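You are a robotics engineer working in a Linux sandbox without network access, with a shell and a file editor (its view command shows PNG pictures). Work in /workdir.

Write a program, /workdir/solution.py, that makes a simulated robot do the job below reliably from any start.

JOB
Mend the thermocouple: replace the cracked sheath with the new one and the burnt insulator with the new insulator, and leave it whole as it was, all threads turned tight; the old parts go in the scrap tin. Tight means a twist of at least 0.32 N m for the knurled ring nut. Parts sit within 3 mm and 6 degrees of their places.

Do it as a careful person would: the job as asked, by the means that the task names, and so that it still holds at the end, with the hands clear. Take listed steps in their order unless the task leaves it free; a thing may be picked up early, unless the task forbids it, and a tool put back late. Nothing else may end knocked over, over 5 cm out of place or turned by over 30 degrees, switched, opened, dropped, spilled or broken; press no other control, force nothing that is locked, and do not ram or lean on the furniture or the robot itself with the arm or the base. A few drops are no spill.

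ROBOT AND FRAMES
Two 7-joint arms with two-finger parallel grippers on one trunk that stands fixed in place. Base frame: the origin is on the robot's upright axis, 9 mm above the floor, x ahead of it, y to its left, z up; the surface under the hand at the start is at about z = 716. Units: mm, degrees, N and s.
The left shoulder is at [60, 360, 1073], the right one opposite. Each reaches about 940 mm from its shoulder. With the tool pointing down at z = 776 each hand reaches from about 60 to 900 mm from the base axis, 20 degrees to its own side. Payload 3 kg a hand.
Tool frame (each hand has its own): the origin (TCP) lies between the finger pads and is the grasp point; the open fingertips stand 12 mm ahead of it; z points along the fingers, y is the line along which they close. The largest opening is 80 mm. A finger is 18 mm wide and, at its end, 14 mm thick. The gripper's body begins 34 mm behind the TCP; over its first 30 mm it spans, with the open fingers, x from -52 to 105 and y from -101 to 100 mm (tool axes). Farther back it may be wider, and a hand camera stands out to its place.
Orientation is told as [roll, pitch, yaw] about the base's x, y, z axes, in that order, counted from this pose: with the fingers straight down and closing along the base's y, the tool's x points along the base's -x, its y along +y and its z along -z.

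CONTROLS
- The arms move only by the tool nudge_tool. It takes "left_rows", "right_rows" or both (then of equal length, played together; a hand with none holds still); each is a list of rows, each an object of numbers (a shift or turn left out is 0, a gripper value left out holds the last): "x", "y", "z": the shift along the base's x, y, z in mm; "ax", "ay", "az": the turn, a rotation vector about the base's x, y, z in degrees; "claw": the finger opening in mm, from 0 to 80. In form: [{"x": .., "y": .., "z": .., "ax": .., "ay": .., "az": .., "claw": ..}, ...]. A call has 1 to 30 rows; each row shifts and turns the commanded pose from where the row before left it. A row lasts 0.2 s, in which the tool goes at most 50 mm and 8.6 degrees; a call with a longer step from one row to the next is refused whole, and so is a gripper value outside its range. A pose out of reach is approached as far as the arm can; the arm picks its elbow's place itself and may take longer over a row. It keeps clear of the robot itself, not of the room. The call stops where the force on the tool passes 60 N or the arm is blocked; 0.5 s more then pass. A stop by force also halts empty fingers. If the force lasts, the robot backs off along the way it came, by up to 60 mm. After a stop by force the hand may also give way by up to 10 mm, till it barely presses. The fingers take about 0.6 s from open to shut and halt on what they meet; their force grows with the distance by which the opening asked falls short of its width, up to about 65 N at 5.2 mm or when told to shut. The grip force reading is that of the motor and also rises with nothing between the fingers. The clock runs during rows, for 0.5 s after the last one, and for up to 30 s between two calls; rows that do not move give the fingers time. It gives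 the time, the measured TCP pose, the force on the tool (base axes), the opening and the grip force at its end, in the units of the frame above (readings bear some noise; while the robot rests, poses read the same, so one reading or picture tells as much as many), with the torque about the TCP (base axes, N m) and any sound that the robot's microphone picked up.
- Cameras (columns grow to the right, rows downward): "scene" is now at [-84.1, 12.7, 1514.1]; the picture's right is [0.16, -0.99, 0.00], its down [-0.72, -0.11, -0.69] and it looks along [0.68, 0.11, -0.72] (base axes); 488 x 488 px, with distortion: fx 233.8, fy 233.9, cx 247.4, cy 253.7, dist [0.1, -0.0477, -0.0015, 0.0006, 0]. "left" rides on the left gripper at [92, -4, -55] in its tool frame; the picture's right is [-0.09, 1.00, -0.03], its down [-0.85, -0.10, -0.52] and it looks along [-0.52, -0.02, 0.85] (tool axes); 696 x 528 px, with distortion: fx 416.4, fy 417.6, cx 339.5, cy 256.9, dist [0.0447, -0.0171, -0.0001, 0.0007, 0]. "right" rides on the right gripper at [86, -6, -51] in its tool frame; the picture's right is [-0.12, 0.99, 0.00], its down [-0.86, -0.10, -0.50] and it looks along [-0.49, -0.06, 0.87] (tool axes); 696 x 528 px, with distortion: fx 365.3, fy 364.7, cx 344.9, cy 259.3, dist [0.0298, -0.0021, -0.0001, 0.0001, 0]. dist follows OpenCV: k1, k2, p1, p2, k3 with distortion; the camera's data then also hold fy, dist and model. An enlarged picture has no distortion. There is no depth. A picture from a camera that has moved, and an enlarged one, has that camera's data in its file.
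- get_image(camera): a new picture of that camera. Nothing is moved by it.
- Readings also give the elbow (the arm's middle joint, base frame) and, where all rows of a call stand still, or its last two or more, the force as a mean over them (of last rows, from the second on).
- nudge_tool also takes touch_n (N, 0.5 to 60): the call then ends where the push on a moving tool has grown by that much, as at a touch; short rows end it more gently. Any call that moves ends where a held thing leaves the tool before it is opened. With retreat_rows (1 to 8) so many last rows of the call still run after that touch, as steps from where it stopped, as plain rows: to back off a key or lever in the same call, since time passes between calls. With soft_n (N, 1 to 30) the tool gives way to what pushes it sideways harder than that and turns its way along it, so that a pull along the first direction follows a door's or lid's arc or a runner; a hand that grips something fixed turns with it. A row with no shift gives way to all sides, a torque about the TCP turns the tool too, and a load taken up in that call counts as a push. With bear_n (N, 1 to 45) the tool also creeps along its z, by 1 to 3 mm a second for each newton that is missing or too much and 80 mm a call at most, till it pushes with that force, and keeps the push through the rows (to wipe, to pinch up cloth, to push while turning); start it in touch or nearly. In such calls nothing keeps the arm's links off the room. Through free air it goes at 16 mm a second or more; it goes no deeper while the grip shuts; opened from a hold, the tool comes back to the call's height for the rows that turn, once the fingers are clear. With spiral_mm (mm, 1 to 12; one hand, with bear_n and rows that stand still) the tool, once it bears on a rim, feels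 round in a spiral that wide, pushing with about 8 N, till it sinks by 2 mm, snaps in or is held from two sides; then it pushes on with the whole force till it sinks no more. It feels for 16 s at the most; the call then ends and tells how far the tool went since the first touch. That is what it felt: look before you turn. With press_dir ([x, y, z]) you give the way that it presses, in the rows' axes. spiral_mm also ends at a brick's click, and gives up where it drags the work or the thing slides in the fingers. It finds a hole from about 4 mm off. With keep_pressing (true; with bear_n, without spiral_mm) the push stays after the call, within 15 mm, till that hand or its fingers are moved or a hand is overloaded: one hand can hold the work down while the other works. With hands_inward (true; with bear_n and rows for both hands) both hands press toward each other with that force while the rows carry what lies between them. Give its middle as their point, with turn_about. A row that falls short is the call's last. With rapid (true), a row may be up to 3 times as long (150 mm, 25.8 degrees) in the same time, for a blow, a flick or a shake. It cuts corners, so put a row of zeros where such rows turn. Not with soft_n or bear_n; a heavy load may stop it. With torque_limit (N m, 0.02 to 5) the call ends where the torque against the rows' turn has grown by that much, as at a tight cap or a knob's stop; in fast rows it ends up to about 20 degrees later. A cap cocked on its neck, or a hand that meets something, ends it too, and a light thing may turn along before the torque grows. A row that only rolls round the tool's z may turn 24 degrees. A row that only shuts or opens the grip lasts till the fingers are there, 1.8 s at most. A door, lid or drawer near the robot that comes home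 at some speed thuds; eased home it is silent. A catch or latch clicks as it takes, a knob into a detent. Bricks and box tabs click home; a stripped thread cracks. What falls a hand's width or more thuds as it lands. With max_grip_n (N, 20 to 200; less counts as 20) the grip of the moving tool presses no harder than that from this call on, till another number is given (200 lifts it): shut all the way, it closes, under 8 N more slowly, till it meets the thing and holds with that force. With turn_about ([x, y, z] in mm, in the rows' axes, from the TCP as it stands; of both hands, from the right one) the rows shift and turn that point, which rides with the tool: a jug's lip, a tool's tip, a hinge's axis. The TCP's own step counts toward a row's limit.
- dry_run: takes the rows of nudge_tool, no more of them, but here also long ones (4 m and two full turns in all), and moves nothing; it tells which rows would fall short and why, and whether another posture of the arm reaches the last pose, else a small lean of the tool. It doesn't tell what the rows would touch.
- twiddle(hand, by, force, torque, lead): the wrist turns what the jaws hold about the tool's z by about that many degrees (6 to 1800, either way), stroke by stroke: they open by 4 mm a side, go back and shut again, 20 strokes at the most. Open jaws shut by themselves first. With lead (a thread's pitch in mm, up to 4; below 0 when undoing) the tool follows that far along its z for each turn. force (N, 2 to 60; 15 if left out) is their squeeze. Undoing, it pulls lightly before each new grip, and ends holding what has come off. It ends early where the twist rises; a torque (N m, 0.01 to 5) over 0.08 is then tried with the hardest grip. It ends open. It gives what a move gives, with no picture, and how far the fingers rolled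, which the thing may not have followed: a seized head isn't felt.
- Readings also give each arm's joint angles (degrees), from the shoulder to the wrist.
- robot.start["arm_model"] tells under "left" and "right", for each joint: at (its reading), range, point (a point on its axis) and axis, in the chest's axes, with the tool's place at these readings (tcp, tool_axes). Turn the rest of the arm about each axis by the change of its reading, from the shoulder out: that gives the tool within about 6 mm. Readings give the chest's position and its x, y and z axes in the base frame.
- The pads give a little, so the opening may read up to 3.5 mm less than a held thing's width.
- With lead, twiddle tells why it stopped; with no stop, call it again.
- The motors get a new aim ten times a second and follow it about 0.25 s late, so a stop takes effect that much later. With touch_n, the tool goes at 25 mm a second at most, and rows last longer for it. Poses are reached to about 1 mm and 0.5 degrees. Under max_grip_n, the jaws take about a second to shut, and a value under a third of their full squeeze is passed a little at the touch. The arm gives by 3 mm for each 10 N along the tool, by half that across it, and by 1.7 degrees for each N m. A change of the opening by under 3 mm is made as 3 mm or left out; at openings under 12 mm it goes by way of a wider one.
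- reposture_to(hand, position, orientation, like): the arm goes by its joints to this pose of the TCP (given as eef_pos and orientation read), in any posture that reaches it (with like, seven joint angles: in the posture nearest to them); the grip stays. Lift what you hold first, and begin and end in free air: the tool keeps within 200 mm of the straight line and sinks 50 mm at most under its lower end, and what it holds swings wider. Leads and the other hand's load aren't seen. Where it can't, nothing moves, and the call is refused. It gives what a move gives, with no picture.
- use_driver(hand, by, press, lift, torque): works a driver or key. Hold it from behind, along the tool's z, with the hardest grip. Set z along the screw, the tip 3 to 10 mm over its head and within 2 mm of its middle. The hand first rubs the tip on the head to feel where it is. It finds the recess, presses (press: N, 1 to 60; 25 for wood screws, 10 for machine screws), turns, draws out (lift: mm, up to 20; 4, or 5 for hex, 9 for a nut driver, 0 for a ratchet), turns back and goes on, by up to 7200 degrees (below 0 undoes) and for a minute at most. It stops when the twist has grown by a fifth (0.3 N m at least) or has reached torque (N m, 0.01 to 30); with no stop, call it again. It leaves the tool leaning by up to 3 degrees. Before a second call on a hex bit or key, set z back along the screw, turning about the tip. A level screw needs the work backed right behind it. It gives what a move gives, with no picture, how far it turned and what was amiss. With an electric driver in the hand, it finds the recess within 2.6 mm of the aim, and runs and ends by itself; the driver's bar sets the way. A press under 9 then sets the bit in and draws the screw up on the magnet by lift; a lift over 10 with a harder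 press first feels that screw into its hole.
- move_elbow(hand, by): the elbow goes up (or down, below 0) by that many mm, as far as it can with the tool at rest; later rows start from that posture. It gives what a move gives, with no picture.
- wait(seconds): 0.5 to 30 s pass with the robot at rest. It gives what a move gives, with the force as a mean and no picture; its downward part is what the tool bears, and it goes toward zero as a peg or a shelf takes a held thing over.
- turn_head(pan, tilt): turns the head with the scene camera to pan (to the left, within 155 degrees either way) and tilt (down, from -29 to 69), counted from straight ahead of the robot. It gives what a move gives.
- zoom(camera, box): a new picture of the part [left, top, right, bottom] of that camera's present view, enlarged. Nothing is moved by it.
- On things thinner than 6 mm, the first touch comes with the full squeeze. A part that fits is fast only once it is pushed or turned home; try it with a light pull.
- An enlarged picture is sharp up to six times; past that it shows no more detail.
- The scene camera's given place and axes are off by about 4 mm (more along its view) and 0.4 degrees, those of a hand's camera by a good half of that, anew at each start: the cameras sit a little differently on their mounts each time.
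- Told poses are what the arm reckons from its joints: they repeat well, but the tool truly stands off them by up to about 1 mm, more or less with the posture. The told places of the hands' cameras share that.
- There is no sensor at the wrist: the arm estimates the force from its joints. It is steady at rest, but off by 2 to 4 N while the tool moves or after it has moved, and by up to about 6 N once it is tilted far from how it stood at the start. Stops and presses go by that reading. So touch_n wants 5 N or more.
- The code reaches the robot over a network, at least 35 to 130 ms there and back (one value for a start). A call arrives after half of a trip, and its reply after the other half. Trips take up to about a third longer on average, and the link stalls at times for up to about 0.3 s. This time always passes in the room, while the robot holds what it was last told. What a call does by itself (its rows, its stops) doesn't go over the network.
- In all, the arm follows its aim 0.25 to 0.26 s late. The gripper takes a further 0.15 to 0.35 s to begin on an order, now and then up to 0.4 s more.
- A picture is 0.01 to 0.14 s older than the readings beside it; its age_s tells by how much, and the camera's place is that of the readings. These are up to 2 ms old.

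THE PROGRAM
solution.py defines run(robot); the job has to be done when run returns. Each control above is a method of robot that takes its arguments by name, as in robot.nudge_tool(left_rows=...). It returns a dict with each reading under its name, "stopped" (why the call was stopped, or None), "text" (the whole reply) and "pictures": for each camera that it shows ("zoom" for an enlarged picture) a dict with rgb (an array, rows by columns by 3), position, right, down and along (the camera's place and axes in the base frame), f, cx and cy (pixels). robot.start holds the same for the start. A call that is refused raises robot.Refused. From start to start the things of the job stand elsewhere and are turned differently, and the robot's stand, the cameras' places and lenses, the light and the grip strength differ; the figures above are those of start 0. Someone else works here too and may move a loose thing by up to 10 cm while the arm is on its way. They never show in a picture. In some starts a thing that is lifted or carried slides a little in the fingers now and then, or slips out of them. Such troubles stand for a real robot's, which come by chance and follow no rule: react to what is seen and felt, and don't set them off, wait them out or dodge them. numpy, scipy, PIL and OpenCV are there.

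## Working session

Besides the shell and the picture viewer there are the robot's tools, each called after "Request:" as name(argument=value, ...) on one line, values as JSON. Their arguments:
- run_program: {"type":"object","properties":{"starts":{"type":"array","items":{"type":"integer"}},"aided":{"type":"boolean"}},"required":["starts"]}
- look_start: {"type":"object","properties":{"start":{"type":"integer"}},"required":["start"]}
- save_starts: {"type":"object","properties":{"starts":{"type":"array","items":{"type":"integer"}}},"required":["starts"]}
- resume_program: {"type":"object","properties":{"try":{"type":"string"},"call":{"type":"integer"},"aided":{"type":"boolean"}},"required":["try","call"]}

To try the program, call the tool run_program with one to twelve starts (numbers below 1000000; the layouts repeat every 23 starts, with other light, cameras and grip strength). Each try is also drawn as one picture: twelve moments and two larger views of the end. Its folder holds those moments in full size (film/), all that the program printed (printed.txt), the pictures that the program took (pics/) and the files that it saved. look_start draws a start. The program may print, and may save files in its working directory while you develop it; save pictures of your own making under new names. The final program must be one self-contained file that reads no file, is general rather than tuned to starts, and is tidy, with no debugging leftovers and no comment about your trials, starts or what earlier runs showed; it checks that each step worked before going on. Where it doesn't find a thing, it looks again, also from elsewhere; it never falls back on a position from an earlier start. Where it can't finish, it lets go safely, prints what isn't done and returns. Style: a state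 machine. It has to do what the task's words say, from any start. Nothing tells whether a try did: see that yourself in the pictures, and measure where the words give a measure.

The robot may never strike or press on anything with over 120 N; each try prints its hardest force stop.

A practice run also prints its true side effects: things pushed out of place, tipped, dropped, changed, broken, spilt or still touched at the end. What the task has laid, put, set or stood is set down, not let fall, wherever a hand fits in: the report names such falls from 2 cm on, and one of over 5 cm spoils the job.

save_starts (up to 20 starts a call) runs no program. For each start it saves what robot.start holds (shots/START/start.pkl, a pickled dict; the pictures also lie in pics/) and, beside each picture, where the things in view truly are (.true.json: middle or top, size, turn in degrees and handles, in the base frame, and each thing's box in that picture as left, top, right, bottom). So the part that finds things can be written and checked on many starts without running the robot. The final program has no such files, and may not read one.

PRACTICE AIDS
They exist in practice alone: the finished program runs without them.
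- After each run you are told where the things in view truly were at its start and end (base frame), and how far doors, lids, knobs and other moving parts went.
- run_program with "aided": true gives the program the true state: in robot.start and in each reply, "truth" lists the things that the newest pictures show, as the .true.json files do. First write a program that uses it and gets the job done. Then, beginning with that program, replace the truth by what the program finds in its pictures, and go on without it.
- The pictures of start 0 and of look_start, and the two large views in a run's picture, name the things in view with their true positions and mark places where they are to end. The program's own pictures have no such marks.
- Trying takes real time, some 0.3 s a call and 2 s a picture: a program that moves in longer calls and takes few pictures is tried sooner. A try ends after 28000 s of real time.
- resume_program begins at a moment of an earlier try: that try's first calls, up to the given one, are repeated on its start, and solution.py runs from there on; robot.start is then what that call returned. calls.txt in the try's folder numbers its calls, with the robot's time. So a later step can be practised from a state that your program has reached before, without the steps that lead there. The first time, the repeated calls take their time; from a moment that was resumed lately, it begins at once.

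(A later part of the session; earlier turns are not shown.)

```bash
cd /workdir && ls && wc -l src/*.py
```

```text
base.py
build.py
dev
ed.py
g.py
k2.py
kin.py
lg
lib0.py
lib1.py
mont.py
off.py
par
pics
prof.py
py
replay.py
runs
shots
show.py
solution.py
src
start0
t1.py
t2.py
t_part.py
t_survey.py
t_tin.py
tab.py
tile.py
v
   76 src/1_geometry.py
  223 src/2_arm.py
  152 src/3_camera.py
  302 src/4_shapes.py
  313 src/5_survey.py
  163 src/6_bench.py
  228 src/7_planner.py
  365 src/8_worker.py
  277 src/9_job.py
 2099 total
```

```bash
cd /workdir && cat src/1_geometry.py src/2_arm.py
```

```text
"""Mends a thermocouple: new sheath, new insulator, old parts into the scrap tin.

The job is a state machine (class Job, at the end). Before it come its tools: the arms'
kinematics and motion, the cameras, an outline fitter for turned parts, a survey of the
bench, and a planner that chooses hand and grip for each move of a part.

Lengths are in mm, angles in degrees, places in the base frame. A hand's pose is the middle
of its pads, a heading and a lean: the fingers lean from straight down toward the heading,
and the hand's camera is on the side that the heading points to.
"""
import collections
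import contextlib
import copy
import functools
import itertools
from dataclasses import dataclass, replace
from enum import Enum, auto

import cv2
import numpy as np
from scipy.spatial.transform import Rotation

UP = np.array([0.0, 0.0, 1.0])
SIDES = ("left", "right")


class Setback(Exception):
    """A step did not work out; the job takes stock and tries again."""


# ----------------------------------------------------------------------------- geometry

def unit(v):
    return v / np.maximum(np.linalg.norm(v, axis=-1, keepdims=True), 1e-9)


def wrap(angle):
    return (angle + 180.0) % 360.0 - 180.0


def bearing(v):
    return float(np.degrees(np.arctan2(v[1], v[0])))


def level(heading):
    """The level unit vector(s) at a heading."""
    a = np.radians(heading)
    return np.stack([np.cos(a), np.sin(a), np.zeros_like(a)], axis=-1)


def at_height(point, z):
    return np.array([point[0], point[1], z], float)


def turn(rotation_vector):
    return Rotation.from_rotvec(rotation_vector, degrees=True).as_matrix()


def turn_between(start, end):
    return Rotation.from_matrix(end @ np.swapaxes(start, -1, -2)).as_rotvec(degrees=True)


def attitude(heading, lean):
    """The tool's axes (as columns) at a heading and a lean; the jaws always close level."""
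    heading, lean = np.broadcast_arrays(np.asarray(heading, float), np.radians(lean))
    ahead, sin, cos = level(heading), np.sin(lean)[..., None], np.cos(lean)[..., None]
    x, z = cos * ahead + sin * UP, sin * ahead - cos * UP
    return np.stack([x, np.cross(z, x), z], axis=-1)


def box_surface(low, high, step):
    """Points that cover the faces of a box."""
    ticks = [np.linspace(a, b, int(np.ceil((b - a) / step)) + 1) for a, b in zip(low, high)]
    grid = np.stack(np.meshgrid(*ticks), axis=-1).reshape(-1, 3)
    return grid[(np.isclose(grid, low) | np.isclose(grid, high)).any(axis=1)]


# ----------------------------------------------------------------------------- arms

PAD_AHEAD = 3.5  # from the TCP to the middle of the pads
TOOL_DOWN = np.diag([-1.0, 1.0, -1.0])
AT_ORIGIN = np.zeros(3), np.eye(3)

# The hand as boxes in tool axes, from the middle of the pads. A finger's y counts from its pad.
FINGER_BOXES = [((-9, 0, -9), (9, 14, 7.5)), ((-10, 8, -18), (10, 20, -9)),
                ((-11, 11, -38), (11, 26, -18))]
HAND_BOXES = [((-18, -101, -104), (18, 101, -38.5)), ((-52, -20, -86), (-29, 20, -49.5)),
              ((-44, -88, -170), (44, 88, -115))]
CAMERA_OUTLINE = [(32, -94), (80, -72), (77, -65.5), (97, -52.5), (112, -72.5), (92, -85.5)]


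def hand_points(*gaps):
    """Points on the hand's skin, in tool axes, with the fingers at each of the gaps."""
    finger = np.vstack([box_surface(*box, 5) + [0, gap / 2, 0]
                        for box in FINGER_BOXES for gap in gaps])
    body = [box_surface(*box, step) for box, step in zip(HAND_BOXES, (8.5, 7, 18))]
    rim = np.vstack([np.linspace(a, b, 6) for a, b in zip(CAMERA_OUTLINE, CAMERA_OUTLINE[1:])])
    camera = [np.insert(rim, 1, y, axis=1) for y in np.linspace(-13, 13, 5)]
    return np.vstack([finger, finger * [1, -1, 1], *body, *camera]).astype(np.float32)


class Chain:
    """An arm's kinematics, for many postures (rows of joint angles) at once."""

    def __init__(self, start, side):
        model, chest = start["arm_model"][side], np.array(start["chest position"])
        self.rest = np.array(model["at"])
        self.low, self.high = np.array(model["range"]).T
        self.points = np.array(model["point"]) + chest
        self.axes = unit(np.array(model["axis"]))
        self.tool = np.array(model["tool_axes"]).T
        self.pad = np.array(model["tcp"]) + chest + PAD_AHEAD * self.tool[:, 2]
        self.shoulder = self.points[0]
        self.inward = -1.0 if side == "left" else 1.0

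    def forward(self, q):
        """The pads' place, the tool's axes, and each joint's point and axis."""
        rot, shift = np.tile(np.eye(3), (len(q), 1, 1)), np.zeros((len(q), 3))
        points, axes = [], []
        for point, axis, angle in zip(self.points, self.axes, np.radians(q - self.rest).T):
            points.append(rot @ point + shift)
            axes.append(rot @ axis)
            k, angle = np.cross(np.eye(3), axis), angle[:, None, None]
            rot = rot @ (np.eye(3) + np.sin(angle) * k + (1 - np.cos(angle)) * (k @ k))
            shift = points[-1] - rot @ point
        return rot @ self.pad + shift, rot @ self.tool, np.stack(points, 1), np.stack(axes, 1)

    def solve(self, pad, tool, q, steps=5):
        """The postures near q that reach the poses, and which of them really do."""
        for step in range(steps + 1):
            at, axes_now, points, axes = self.forward(q)
            error = np.hstack([(pad - at) / 300, np.radians(turn_between(axes_now, tool))])
            reached = np.linalg.norm(error, axis=1) < 3e-3
            if step == steps or reached.all():
                return q, reached
            jt = np.concatenate([np.cross(axes, at[:, None] - points) / 300, axes], axis=2)
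            normal = np.swapaxes(jt, 1, 2) @ jt + 1e-3 * np.eye(6)
            change = np.degrees(jt @ np.linalg.solve(normal, error[..., None]))[..., 0]
            change *= 25 / np.maximum(np.abs(change).max(axis=1, keepdims=True), 25)
            q = np.clip(q + change, self.low + 3, self.high - 3)

    def strain(self, q):
        """How awkward postures are: near a joint's end, stretched, or with a straight wrist."""
        room = np.minimum(q - self.low, self.high - q)
        return ((np.maximum(25 - room, 0) / 12) ** 2).sum(axis=1) + (q[:, 2] / 60) ** 2 \
            + (np.maximum(55 - q[:, 3], 0) / 14) ** 2 + np.maximum(15 - q[:, 5], 0) / 15

    def postures(self, pad, tool):
        """The easiest elbow-up posture for each pose, and its strain (inf: out of reach)."""
        wrists = list(itertools.product((0, 90, -90), (-160, -70, 20, 100)))
        seeds = np.tile([[0.0, 50, 0, 90, a, 35, b] for a, b in wrists], (len(pad), 1))
        pad, tool = np.repeat(pad, len(wrists), axis=0), np.repeat(tool, len(wrists), axis=0)
        out = pad - self.shoulder
        seeds[:, 0] = np.degrees(np.arctan2(out[:, 1], out[:, 0])) * self.axes[0, 2]
        q, reached = self.solve(pad, tool, seeds, steps=14)
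        strain = np.where(reached, self.strain(q), np.inf).reshape(-1, len(wrists))
        best = strain.argmin(axis=1)
        return q[np.arange(len(best)) * len(wrists) + best], strain.min(axis=1)

    def may_reach(self, pad, tool):
        """A quick test that no pose within reach fails."""
        return np.linalg.norm(pad - 210 * tool[:, 2] - self.shoulder) < 810

    def wrist_skin(self, q):
        """Points on the undersides of four balls that hold the forearm and the wrist."""
        pad, tool, points, axes = self.forward(q)
        elbow, wrist, bulge = points[:, 3], points[:, 4], 70 * self.inward * axes[:, 5]
        forearm = 0.75 * wrist + 0.25 * elbow
        balls = np.stack([pad - 210 * tool[..., 2], wrist, wrist + bulge, forearm + bulge], axis=1)
        ring = level(np.arange(0.0, 360, 30))
        bowl = 60 * unit(np.vstack([ring, ring - UP, ring - 2.5 * UP, -UP]))
        return (balls[:, :, None] + bowl).reshape(len(q), -1, 3)


class Hand:
    """Moves one hand, and keeps track of the pose that it was last told."""

    def __init__(self, robot, side):
        self.robot, self.side = robot, side
        self.reply = robot.start
        self.chain = Chain(robot.start, side)
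        self.camera = Camera(self, robot.start["pictures"][side])
        self.aim = self.pose()
        self.aim_is_sure = True
        self.load = self.load_pose = self.grip = None
        self.is_parked = False

    def read(self, name):
        return np.array(self.reply[f"{self.side}_{name}"], float)

    def pose(self):
        """The measured place of the pads, and the tool's axes."""
        tool = Rotation.from_euler("xyz", self.read("orientation"), degrees=True).as_matrix()
        tool = tool @ TOOL_DOWN
        return self.read("eef_pos") + PAD_AHEAD * tool[:, 2], tool

    def gap(self):
        return float(self.read("finger_gap"))

    def posture(self):
        return self.read("joint angles")

    def holds(self, part, body):
        """Notes that the hand has this part, and where the part is now."""
        self.load, self.load_pose = part, self.pose()
        part.where, part.body = Where.HELD, body

    def grips(self, body):
        """Whether the jaws stand as they do on that body."""
        return -4.0 < self.gap() - grip_width(body) < 1.5

    def load_at(self, pose):
        return self.load.body.carried(self.load_pose, pose)

    def skin(self, *gaps):
        """Points on the hand and on what it holds, in tool axes."""
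        points = hand_points(self.gap(), *gaps)
        if self.load:
            points = np.vstack([points, self.load_at(AT_ORIGIN).skin()[::5]])
        return points.astype(np.float32)

    def rows_through(self, poses, step=45.0):
        """Rows from the aim through the poses, in tenths as the robot takes them."""
        rows = []
        for pad, tool in poses:
            count = int(np.ceil(max(np.linalg.norm(pad - self.aim[0]) / step,
                                    np.linalg.norm(turn_between(self.aim[1], tool)) / 8, 1)))
            for left in range(count, 0, -1):
                at, axes = self.aim
                spin = np.round(turn_between(axes, tool) / left, 1)
                swung = PAD_AHEAD * (turn(spin) @ axes - axes)[:, 2]
                shift = np.round((pad - at) / left - swung, 1)
                self.aim = at + shift + swung, turn(spin) @ axes
                rows.append(dict(zip(("x", "y", "z", "ax", "ay", "az"),
                                     map(float, (*shift, *spin)))))
        return rows

    def play(self, rows, **options):
        """Plays rows. Returns why they were stopped, or None."""
        for first in range(0, len(rows), 30):
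            self.reply = self.robot.nudge_tool(**{f"{self.side}_rows": rows[first:first + 30]},
                                               **options)
            if self.reply["stopped"]:
                self.aim, self.aim_is_sure = self.pose(), False
                break
        return self.reply["stopped"]

    def travel(self, poses, gap=None, step=45.0):
        """Goes through free air and comes to rest."""
        rows = self.rows_through(poses, step) + [{}]
        if gap is not None:
            rows[0]["claw"] = float(gap)
        stopped = self.play(rows)
        if stopped:
            raise Setback(f"the {self.side} hand was {stopped}")
        (at, axes), (pad, tool) = self.pose(), self.aim
        miss = np.linalg.norm(at - pad) if poses else 0.0
        if not self.aim_is_sure or miss > 1.5 or np.linalg.norm(turn_between(axes, tool)) > 1:
            self.aim, self.aim_is_sure = (at, axes), True
        if miss > 12:
            raise Setback(f"the {self.side} hand fell {miss:.0f} mm short")

    def home_in(self, pad):
        """Goes to a place nearby, and makes up for what the reading then lacks."""
        self.shift(pad - self.pose()[0])
        if np.linalg.norm(pad - self.pose()[0]) > 0.4:
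            self.shift(pad - self.pose()[0])

    def feel(self, pad, force, step=5.0):
        """Goes to a place unless it meets something first. True if it got there."""
        start, tool = self.aim
        stopped = self.play(self.rows_through([(pad, tool)], step), touch_n=force)
        way = unit(pad - start)
        short = (pad - self.pose()[0]) @ way
        if stopped:
            self.aim = pad - short * way, tool
        elif short > 1.8:
            self.shift((0.5 - short) * way)
        return not stopped and short <= 1.8

    def feel_round(self):
        """Presses down lightly and circles until a hole is found. Returns how far it sank."""
        before = self.pose()[0][2]
        self.play([{}] * 3, bear_n=8, spiral_mm=4.5, press_dir=[0, 0, -1])
        self.aim_is_sure = False
        self.travel([])
        return before - self.pose()[0][2]

    def shift(self, by, step=45.0):
        self.travel([(self.aim[0] + by, self.aim[1])], step=step)

    def set_gap(self, gap):
        self.play([{"claw": float(gap)}])
        return self.gap()

    def raise_elbow(self):
        """The elbow sags as the arm moves to and fro, which would straighten the wrist."""
        if abs(self.posture()[2]) > 22:
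            self.reply = self.robot.move_elbow(hand=self.side, by=120)
```

```bash
cd /workdir && cat src/3_camera.py src/4_shapes.py
```

```text
# ----------------------------------------------------------------------------- cameras

class Camera:
    """A hand's camera. Its slip (shift and turn in tool axes) corrects the told mounting."""

    def __init__(self, hand, picture):
        pad, tool = hand.pose()
        self.hand = hand
        self.place = tool.T @ (picture["position"] - pad)
        self.axes = tool.T @ np.column_stack([picture[k] for k in ("right", "down", "along")])
        self.f, self.centre = picture["f"], np.array([picture["cx"], picture["cy"]])
        self.size = np.array(picture["rgb"].shape[1::-1])
        self.slip = np.zeros(6)

    def look(self):
        side = self.hand.side
        return View(self.hand.robot.get_image(camera=side)["pictures"][side], self)

    def look_at(self, point, span):
        """An enlarged view that spans so many mm round a point."""
        pad, tool = self.hand.pose()
        ray = self.axes.T @ (tool.T @ (point - pad) - self.place)
        zoom = np.clip(self.size[1] * ray[2] / (self.f * span), 1.0, 6.0)
        half = self.size / (2 * zoom)
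        middle = np.clip(self.centre + self.f * ray[:2] / ray[2], half, self.size - half)
        box = [int(round(v)) for v in (*(middle - half), *(middle + half))]
        return View(self.hand.robot.zoom(camera=self.hand.side, box=box)["pictures"]["zoom"], self)

    def standpoint(self, point, tool, distance):
        """Where the pads are when the camera sees a point at that distance, past any load."""
        hand, slant = self.hand, np.radians(29)
        if hand.load:
            x, _, z = (hand.load_at(AT_ORIGIN).skin() - self.place).T
            slant = np.clip(np.arctan2(-x, z).min() - np.radians(12), np.radians(17), slant)
        sight = np.multiply.outer(distance, [-np.sin(slant), 0, np.cos(slant)])
        return point - (tool @ (self.place + sight)[..., None])[..., 0]


class View:
    """A picture without distortion, and the pose that it was taken from."""

    def __init__(self, picture, camera):
        self.camera = camera
        self.pad, self.tool = camera.hand.pose()
        self.gap = camera.hand.gap()
        self.told_place = np.array(picture["position"], float)
        self.told_axes = np.column_stack([picture[k] for k in ("right", "down", "along")])
        self.f, self.centre = picture["f"], np.array([picture["cx"], picture["cy"]])
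        self.rgb = np.ascontiguousarray(picture["rgb"])
        if picture.get("dist") is not None:
            ideal = np.array([[self.f, 0, picture["cx"]], [0, self.f, picture["cy"]], [0, 0, 1]])
            real = ideal.copy()
            real[1, 1] = picture["fy"]
            self.rgb = cv2.undistort(self.rgb, real, np.array(picture["dist"], float), None, ideal)
        self.tone = tone_of(self.rgb)
        self.open = self._past_fingers()

    def without(self, body):
        """The same view, with a body that is in the way left out."""
        return self._opened(self.open & ~self.around(body, 0.8))

    def including(self, body):
        """The same view, with a body between the fingers not left out with them."""
        inner = cv2.erode(np.ones_like(self.open), np.ones((7, 7)), borderValue=0)
        return self._opened(self.open | self.around(body, 1.5) & inner)

    def _opened(self, mask):
        other = copy.copy(self)
        other.open = mask
        return other

    def around(self, body, margin):
        """A mask of a body and so many mm round it."""
        width = 2 * int(margin * self.pixels_per_mm(body.middle)) + 3
        return cv2.dilate(body.silhouette(self), np.ones((width, width)))

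    def place(self):
        return self.told_place + self.tool @ self.camera.slip[:3]

    def axes(self):
        return turn(self.tool @ self.camera.slip[3:]) @ self.told_axes

    def project(self, points):
        local = (points - self.place()) @ self.axes()
        return self.centre + self.f * local[..., :2] / np.maximum(local[..., 2:], 1.0)

    def rays(self, pixels):
        flat = (pixels - self.centre) / self.f
        return unit(np.concatenate([flat, np.ones_like(flat[..., :1])], axis=-1) @ self.axes().T)

    def pixels_per_mm(self, point):
        return self.f / max((point - self.place()) @ self.told_axes[:, 2], 1.0)

    def _past_fingers(self):
        """1 where the picture shows the room, 0 at its border and on the hand's own fingers."""
        mask = np.zeros(self.rgb.shape[:2], np.uint8)
        mask[self.rgb.max(axis=2) > 0] = 1
        mask = cv2.erode(cv2.morphologyEx(mask, cv2.MORPH_CLOSE, np.ones((3, 3))), np.ones((7, 7)),
                         borderValue=0)
        for (low, high), sign in itertools.product(FINGER_BOXES, (1, -1)):
            corners = box_surface(np.subtract(low, 2), np.add(high, [3, 6, 3]), 99)
            corners = (corners + [0, self.gap / 2, 0]) * [1, sign, 1]
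            pixels = self.project(self.pad + corners @ self.tool.T)
            cv2.fillConvexPoly(mask, cv2.convexHull(pixels.astype(np.int32)), 0)
        return mask

    @functools.lru_cache(maxsize=6)
    def blurred(self, sigma):
        return cv2.GaussianBlur(self.tone, (0, 0), sigma)

    @functools.lru_cache(maxsize=9)
    def grain(self, sigma):
        """For each pixel, the direction of the edge there (as a doubled angle) and how clear."""
        return edge_grain(self.blurred(sigma), sigma) * self.open[..., None]

    def contrast(self):
        """The tone less that of its surroundings."""
        small = cv2.resize(self.rgb, None, fx=1 / 6, fy=1 / 6, interpolation=cv2.INTER_AREA)
        small = cv2.medianBlur(small, 2 * int(min(self.f / 50, 40)) + 1)
        return self.tone - tone_of(cv2.resize(small, self.open.shape[::-1]))

    def sees(self, pixels):
        return pick(self.open, pixels) > 0


def tone_of(rgb):
    return np.log(rgb.astype(np.float32) + 20)


def blur_step(sigma):
    return round(0.7 * 1.2 ** max(round(np.log(sigma / 0.7) / np.log(1.2)), 0), 2)


def edge_grain(blurred, sigma):
    gx, gy = (cv2.Sobel(blurred, cv2.CV_32F, *d, scale=sigma / 8) for d in ((1, 0), (0, 1)))
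    xx, yy, xy = ((a * b).sum(axis=2) for a, b in ((gx, gx), (gy, gy), (gx, gy)))
    return np.dstack([xx - yy, 2 * xy]) / (xx + yy + 0.05 ** 2)[..., None]


def pick(image, pixels):
    """The image's values at the nearest pixels; outside it, those of its border."""
    column = np.clip(pixels[..., 0] + 0.5, 0, image.shape[1] - 1).astype(np.int32)
    row = np.clip(pixels[..., 1] + 0.5, 0, image.shape[0] - 1).astype(np.int32)
    return image.reshape(-1, *image.shape[2:]).take(row * image.shape[1] + column, axis=0)


def sample(image, pixels):
    """The image's values between its pixels, for a two-dimensional array of places."""
    return cv2.remap(image, pixels.astype(np.float32), None, cv2.INTER_LINEAR,
                     borderMode=cv2.BORDER_REPLICATE)



# ----------------------------------------------------------------------------- shapes

class Turned:
    """A turned shape. Its profile is a list of (radius, height), from the foot up the outside;
    its bore, if it has one, is listed likewise."""

    def __init__(self, profile, at=(0.0, 0.0), bore=()):
        self.profile, self.bore = np.array(profile, float), np.reshape(bore, (-1, 2))
        self.at = at_height(at, 0)
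        self.radius, self.height = self.profile.max(axis=0)
        self.normals = unit(np.diff(self.profile, axis=0)[:, ::-1] * [1, -1])
        self.rings = np.vstack([np.linspace(a, b, int(np.linalg.norm(b - a) / 4) + 2)
                                for a, b in zip(self.profile, self.profile[1:])])
        self.hoops = self.at + np.array([r * level(np.arange(0.0, 360, 15)) + h * UP
                                         for r, h in self.rings])

    def edges(self, eye):
        """Points and directions along the rims and the flanks that face an eye."""
        eye = eye - self.at
        out, toward = np.hypot(*eye[:2]) + 1e-6, bearing(eye)
        points, directions = [], []
        for k, (r, h) in enumerate(self.profile):
            angles = np.linspace(0, 360, int(10 * np.sqrt(r)), endpoint=False)
            rim = r * level(angles) + h * UP
            sight = unit(eye - rim)
            sight = np.column_stack([(sight * level(angles)).sum(axis=1), sight[:, 2]])
            faces = (sight @ self.normals[max(k - 1, 0):k + 1].T > 0.1).any(axis=1)
            points.append(rim[faces])
            directions.append(level(angles + 90)[faces])
        for r, h in self.bore:
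            angles = np.linspace(0, 360, int(10 * np.sqrt(r)), endpoint=False)
            points.append(r * level(angles) + h * UP)
            directions.append(level(angles + 90))
        for (r0, h0), (r1, h1), (across, up) in zip(self.profile, self.profile[1:], self.normals):
            cosine = (r0 - up / across * (eye[2] - h0)) / out if across > 0.1 else 1.0
            count = int(np.hypot(r1 - r0, h1 - h0) / 2.5) if abs(cosine) < 1 else 0
            for sign in (1, -1) if count else ():
                side = level(toward + sign * np.degrees(np.arccos(cosine)))
                for part, piece in zip((points, directions),
                                       stitches(r0 * side + h0 * UP, r1 * side + h1 * UP, count)):
                    part.append(piece)
        return np.vstack(points) + self.at, np.vstack(directions)

    def hides(self, points, eye):
        """Which points it hides from an eye."""
        points, sight = points - self.at, eye - points

        def misses(rings):
            share = (rings[:, 1] - points[:, 2:]) / (sight[:, 2:] + 1e-9)
            passes = points[:, None, :2] + share[..., None] * sight[:, None, :2]
            return (np.linalg.norm(passes, axis=2) - rings[:, 0]) * (share > 1e-4)

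        hidden = (misses(self.rings) < -0.1).any(axis=1)
        in_bore = np.linalg.norm(points[:, :2], axis=1) < self.bore[:, 0].max(initial=-1) + 0.05
        return hidden & (~in_bore | (misses(self.bore) > 0.05).any(axis=1))

    def skin(self):
        return self.hoops.reshape(-1, 3)

    def pieces(self):
        """The shape cut into thin slices, each as the points of its two rims."""
        return np.concatenate([self.hoops[:-1], self.hoops[1:]], axis=1)


class Block:
    """A box that stands on the ground. With a wall's thickness, it is an open, rounded tin."""

    def __init__(self, width, length, height, wall=0.0):
        self.half, self.height, self.wall = np.array([width, length, 0]) / 2, height, wall
        self.radius = float(np.linalg.norm(self.half))

    def edges(self, eye):
        lines = []
        for heading in (0, 90, 180, 270):
            out, along = level(heading), level(heading + 90)
            middle, reach = out * self.half, abs(along @ self.half) - 4 * self.wall
            offsets = [self.height * UP]
            if (eye - middle) @ out > 0:
                offsets.append(0 * UP)
            if self.wall:
                offsets.append(self.height * UP - self.wall * out)
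            lines += [stitches(*middle + offset + np.outer([-reach, reach], along), int(reach / 3))
                      for offset in offsets]
        return tuple(np.vstack(part) for part in zip(*lines))

    def hides(self, points, eye):
        return np.zeros(len(points), bool)

    def skin(self):
        return box_surface(-self.half, self.half + self.height * UP, 999)


def stitches(start, end, count):
    """Points spread along a line, and the line's direction at each."""
    points = start + np.outer((np.arange(count) + 0.5) / count, end - start)
    return points, np.tile(unit(end - start), (count, 1))


@dataclass(frozen=True, eq=False)
class Body:
    """Shapes at a place: the middle of their foot, their axes, and their size along each."""
    shapes: tuple
    foot: np.ndarray
    axes: np.ndarray
    size: np.ndarray

    @property
    def height(self):
        return max(shape.height for shape in self.shapes) * self.size[2]

    @property
    def radius(self):
        return self.shapes[0].radius * self.size[0]

    @property
    def middle(self):
        return self.foot + self.axes[:, 2] * self.height / 2

    @property
    def tilt(self):
        return float(np.degrees(np.arccos(np.clip(self.axes[2, 2], -1, 1))))

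    def world(self, points):
        return self.foot + (points * self.size) @ self.axes.T

    def local(self, points):
        return (points - self.foot) @ self.axes / self.size

    def hides(self, point, view):
        return any(shape.hides(self.local(point[None]), self.local(view.place()))[0]
                   for shape in self.shapes)

    def silhouette(self, view):
        """A mask of where the body is in a view."""
        def filled(points):
            pixels = np.round(view.project(self.world(points))).astype(np.int32)
            return cv2.fillConvexPoly(np.zeros_like(view.open), cv2.convexHull(pixels), 1)

        ring = level(np.arange(0.0, 360, 15))
        hole = [filled(r * ring + h * UP) for r, h in self.shapes[0].bore] or [0]
        solid = np.any([filled(shape.skin()) for shape in self.shapes], axis=0)
        return (solid & ~np.all(hole, axis=0)).astype(np.uint8)

    def skin(self):
        return self.world(np.vstack([shape.skin() for shape in self.shapes]))

    def edges(self, view):
        """The edges that a view shows, as points and directions in the body's own axes."""
        eye = self.local(view.place())
        points, directions = map(np.vstack, zip(*(shape.edges(eye) for shape in self.shapes)))
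        seen = ~np.any([shape.hides(points, eye) for shape in self.shapes], axis=0)
        return points[seen], directions[seen]

    def outline(self, view, edges=None):
        """The edges' pixels, and the directions across them."""
        points, directions = edges or self.edges(view)
        pixels = view.project(self.world(points))
        along = unit(view.project(self.world(points + 0.1 * directions)) - pixels)
        return pixels, along[:, ::-1] * [1, -1]

    def changed(self, change):
        """The body shifted (3 numbers), turned about its middle (3) and grown (3)."""
        spin = turn(change[3:6])
        foot = self.middle + change[:3] + spin @ (self.foot - self.middle)
        return Body(self.shapes, foot, spin @ self.axes, self.size * (1 + change[6:9]))

    def shifted(self, shift):
        return replace(self, foot=self.foot + shift)

    def carried(self, start, end):
        """Where the body is after a hand has carried it from one pose to another."""
        spin = end[1] @ start[1].T
        return replace(self, foot=end[0] + spin @ (self.foot - start[0]), axes=spin @ self.axes)


def standing(shapes, foot, scale, heading=0.0):
    return Body(tuple(shapes), np.array(foot, float), turn(heading * UP), scale * np.ones(3))


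# The things at their nominal sizes; the true scale is measured on the thermocouple.
SEAT = 55.7  # the top of the threaded boss, where the sheath and the lowest insulator stand
NUT_HOME = 46.3  # the foot of the tight nut
NUT = Turned([(17, 0), (20.4, 0), (21.6, 1), (21.6, 17.6), (20, 19.8), (13.5, 19.8)],
             bore=[(12.7, 15), (12.7, 19)])
SHEATH = Turned([(9.5, 0), (15.7, 0), (15.7, 5), (11.9, 5), (11.9, 87), (11, 88.2), (0, 88.2)])
INSULATOR = Turned([(4.2, 0), (6.7, 0), (7.55, 0.9), (7.55, 21.8), (6.7, 22.7), (4.2, 22.7)],
                   bore=[(3.2, 0.9), (3.2, 21.8)])
SHEATH_TIP = Turned([(11.9, 78), *SHEATH.profile[-3:]])
WIRE = Turned([(2.85, SEAT), (2.85, 128.5), (1, 133), (0, 133)])
HEAD = Turned([(30.2, 5), (30.2, 33.9), (20.7, 42.4), (16.5, 42.4), (16.5, SEAT), (0, SEAT)])
CLAMPS = Turned([(47, 0), (47, 29), (0, 29)])  # the room that the head's clamps and gland take
PLATE = Block(85, 132, 5)
BOARD = Block(123, 189, 13.5)
PEGS = (*(Turned([(7.5, 13.5), (6.5, 30), (0, 30)], (31, y)) for y in (-43, 43)),
        *(Turned([(3, 13.5), (3, 23.5), (0, 23.5)], (-34, y)) for y in (-70, -23, 23, 70)))
TIN = Block(123, 175, 33, wall=3.5)
TIN_FLOOR = 4.0
ON_ITS_SIDE = {NUT: 90, SHEATH: 92.5, INSULATOR: 90}  # a sheath lies on flange and tip
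GRIPPED_RADIUS = {NUT: 21.6, SHEATH: 11.9, INSULATOR: 7.55}


def raised(shape, by):
    return Turned(shape.profile + [0, by], bore=shape.bore + [0, by])


WHOLE = (HEAD, raised(NUT, NUT_HOME), raised(SHEATH, SEAT))


# ----------------------------------------------------------------------------- fitting

def freedom(shifts=(), turns=(), growths=()):
    """The changes that a fit may make, each as large as it is expected to be."""
    return np.array([np.pad(np.asarray(change, float), (3 * kind, 6 - 3 * kind))
                     for kind, changes in enumerate((shifts, turns, growths)) for change in changes])


def agreement(grain, across):
    """How well the picture's edges run the way that an outline does, from 0 to 1."""
    (a, b), (x, y) = np.moveaxis(grain, -1, 0), across.T
    clarity = np.sqrt(a * a + b * b) + 1e-6
    parallel = np.maximum(a * (x * x - y * y) + b * (2 * x * y), 0) / clarity
    return clarity * np.square(np.square(parallel))


def matches(body, views, shifts, blur):
    """How much of its outline the views show if the body is shifted so, from 0 to 1."""
    found, looked_for, whole = np.zeros(len(shifts)), 0.0, 1.0
    for view in views:
        pixels, across = body.outline(view)
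        every = max(len(pixels) // 120, 1)
        pixels, across = pixels[::every], across[::every].astype(np.float32)
        moves = view.project(body.middle + shifts) - view.project(body.middle)
        moves, back = np.unique(np.round(moves) @ [1, 1j], return_inverse=True)
        pixels = pixels + np.column_stack([moves.real, moves.imag])[:, None]
        grain = pick(view.grain(blur_step(blur * view.pixels_per_mm(body.middle))), pixels)
        found = found + agreement(grain, across).sum(axis=1)[back]
        looked_for = looked_for + view.sees(pixels).sum(axis=1)[back]
        whole = max(whole, len(across))
    return found / np.maximum(looked_for, 0.4 * whole)


def match(body, views):
    return float(matches(body, views, np.zeros((1, 3)), 0.35)[0])


def search(body, views, reaches, step):
    """Shifts the body, within so much along each given direction, to where it matches best."""
    reaches = np.array(reaches, float)
    counts = np.round(np.linalg.norm(reaches, axis=1) / step).astype(int)
    grid = np.stack(np.meshgrid(*[np.arange(-n, n + 1) / max(n, 1) for n in counts]), axis=-1)
    shifts = grid.reshape(-1, len(reaches)) @ reaches
    scores = matches(body, views, shifts, 0.5 * step)
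    return body.shifted(shifts[scores.argmax()]), float(scores.max())


def nearest_edges(view, pixels, across, reach):
    """How far across the outline the picture's edges lie, and how clear they are."""
    sigma = blur_step(max(reach / 4, 0.8))
    steps = np.linspace(-reach - 1, reach + 1, 25)
    tone = sample(view.blurred(sigma), pixels[:, None] + steps[:, None] * across[:, None])
    slope = np.linalg.norm(np.gradient(tone, steps, axis=1), axis=2) * sigma
    before, here, after = slope[:, :-2], slope[:, 1:-1], slope[:, 2:]
    clarity = np.where((here >= before) & (here > after), here ** 2 / (here ** 2 + 0.04 ** 2), 0)
    best = (clarity * here ** 0.25 * np.exp(-0.5 * (steps[1:-1] / reach) ** 2)).argmax(axis=1)
    before, here, after, clarity = (a[np.arange(len(best)), best]
                                    for a in (before, here, after, clarity))
    peak = 0.5 * (before - after) / np.minimum(before - 2 * here + after, -1e-9)
    return steps[best + 1] + np.clip(peak, -1, 1) * (steps[1] - steps[0]), clarity


def fit(body, views, changes, reach=2.0):
    """Draws the body's outline onto the edges in the views, by the changes allowed."""
    amounts, nudges = np.zeros(len(changes)), 0.01 * np.eye(len(changes))
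    for width in np.geomspace(reach, 0.5, 6 if views else 0):
        now, slopes, misses, weights = body.changed(amounts @ changes), [], [], []
        nudged = [body.changed((amounts + nudge) @ changes) for nudge in nudges]
        for view in views:
            edges, span = now.edges(view), max(width * view.pixels_per_mm(now.middle), 1.5)
            pixels, across = now.outline(view, edges)
            miss, clarity = nearest_edges(view, pixels, across, span)
            moves = np.array([view.project(other.world(edges[0])) for other in nudged]) - pixels
            slopes.append((moves * across).sum(axis=2).T / 0.01 / span)
            misses.append(miss / span)
            weights.append(clarity * view.sees(pixels))
        slopes, misses, weights = np.vstack(slopes), np.hstack(misses), np.hstack(weights)
        step = np.zeros(len(amounts))
        for _ in range(4):
            trust = 4 * weights / (1 + (3 * (misses - slopes @ step)) ** 2)
            step = np.linalg.solve(slopes.T * trust @ slopes + np.eye(len(amounts)),
                                   slopes.T * trust @ misses - amounts)
        amounts = amounts + step
    return body.changed(amounts @ changes)


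def align(body, view, reach):
    """Fits a body across the line of sight only: one view tells little about its distance."""
    sight = unit(body.middle - view.place())
    sideways = unit(np.cross(view.axes()[:, 1], sight))
    across = np.array([sideways, np.cross(sight, sideways)])
    return fit(search(body, [view], reach * across, 0.6)[0], [view], freedom(2 * across), 1)
```

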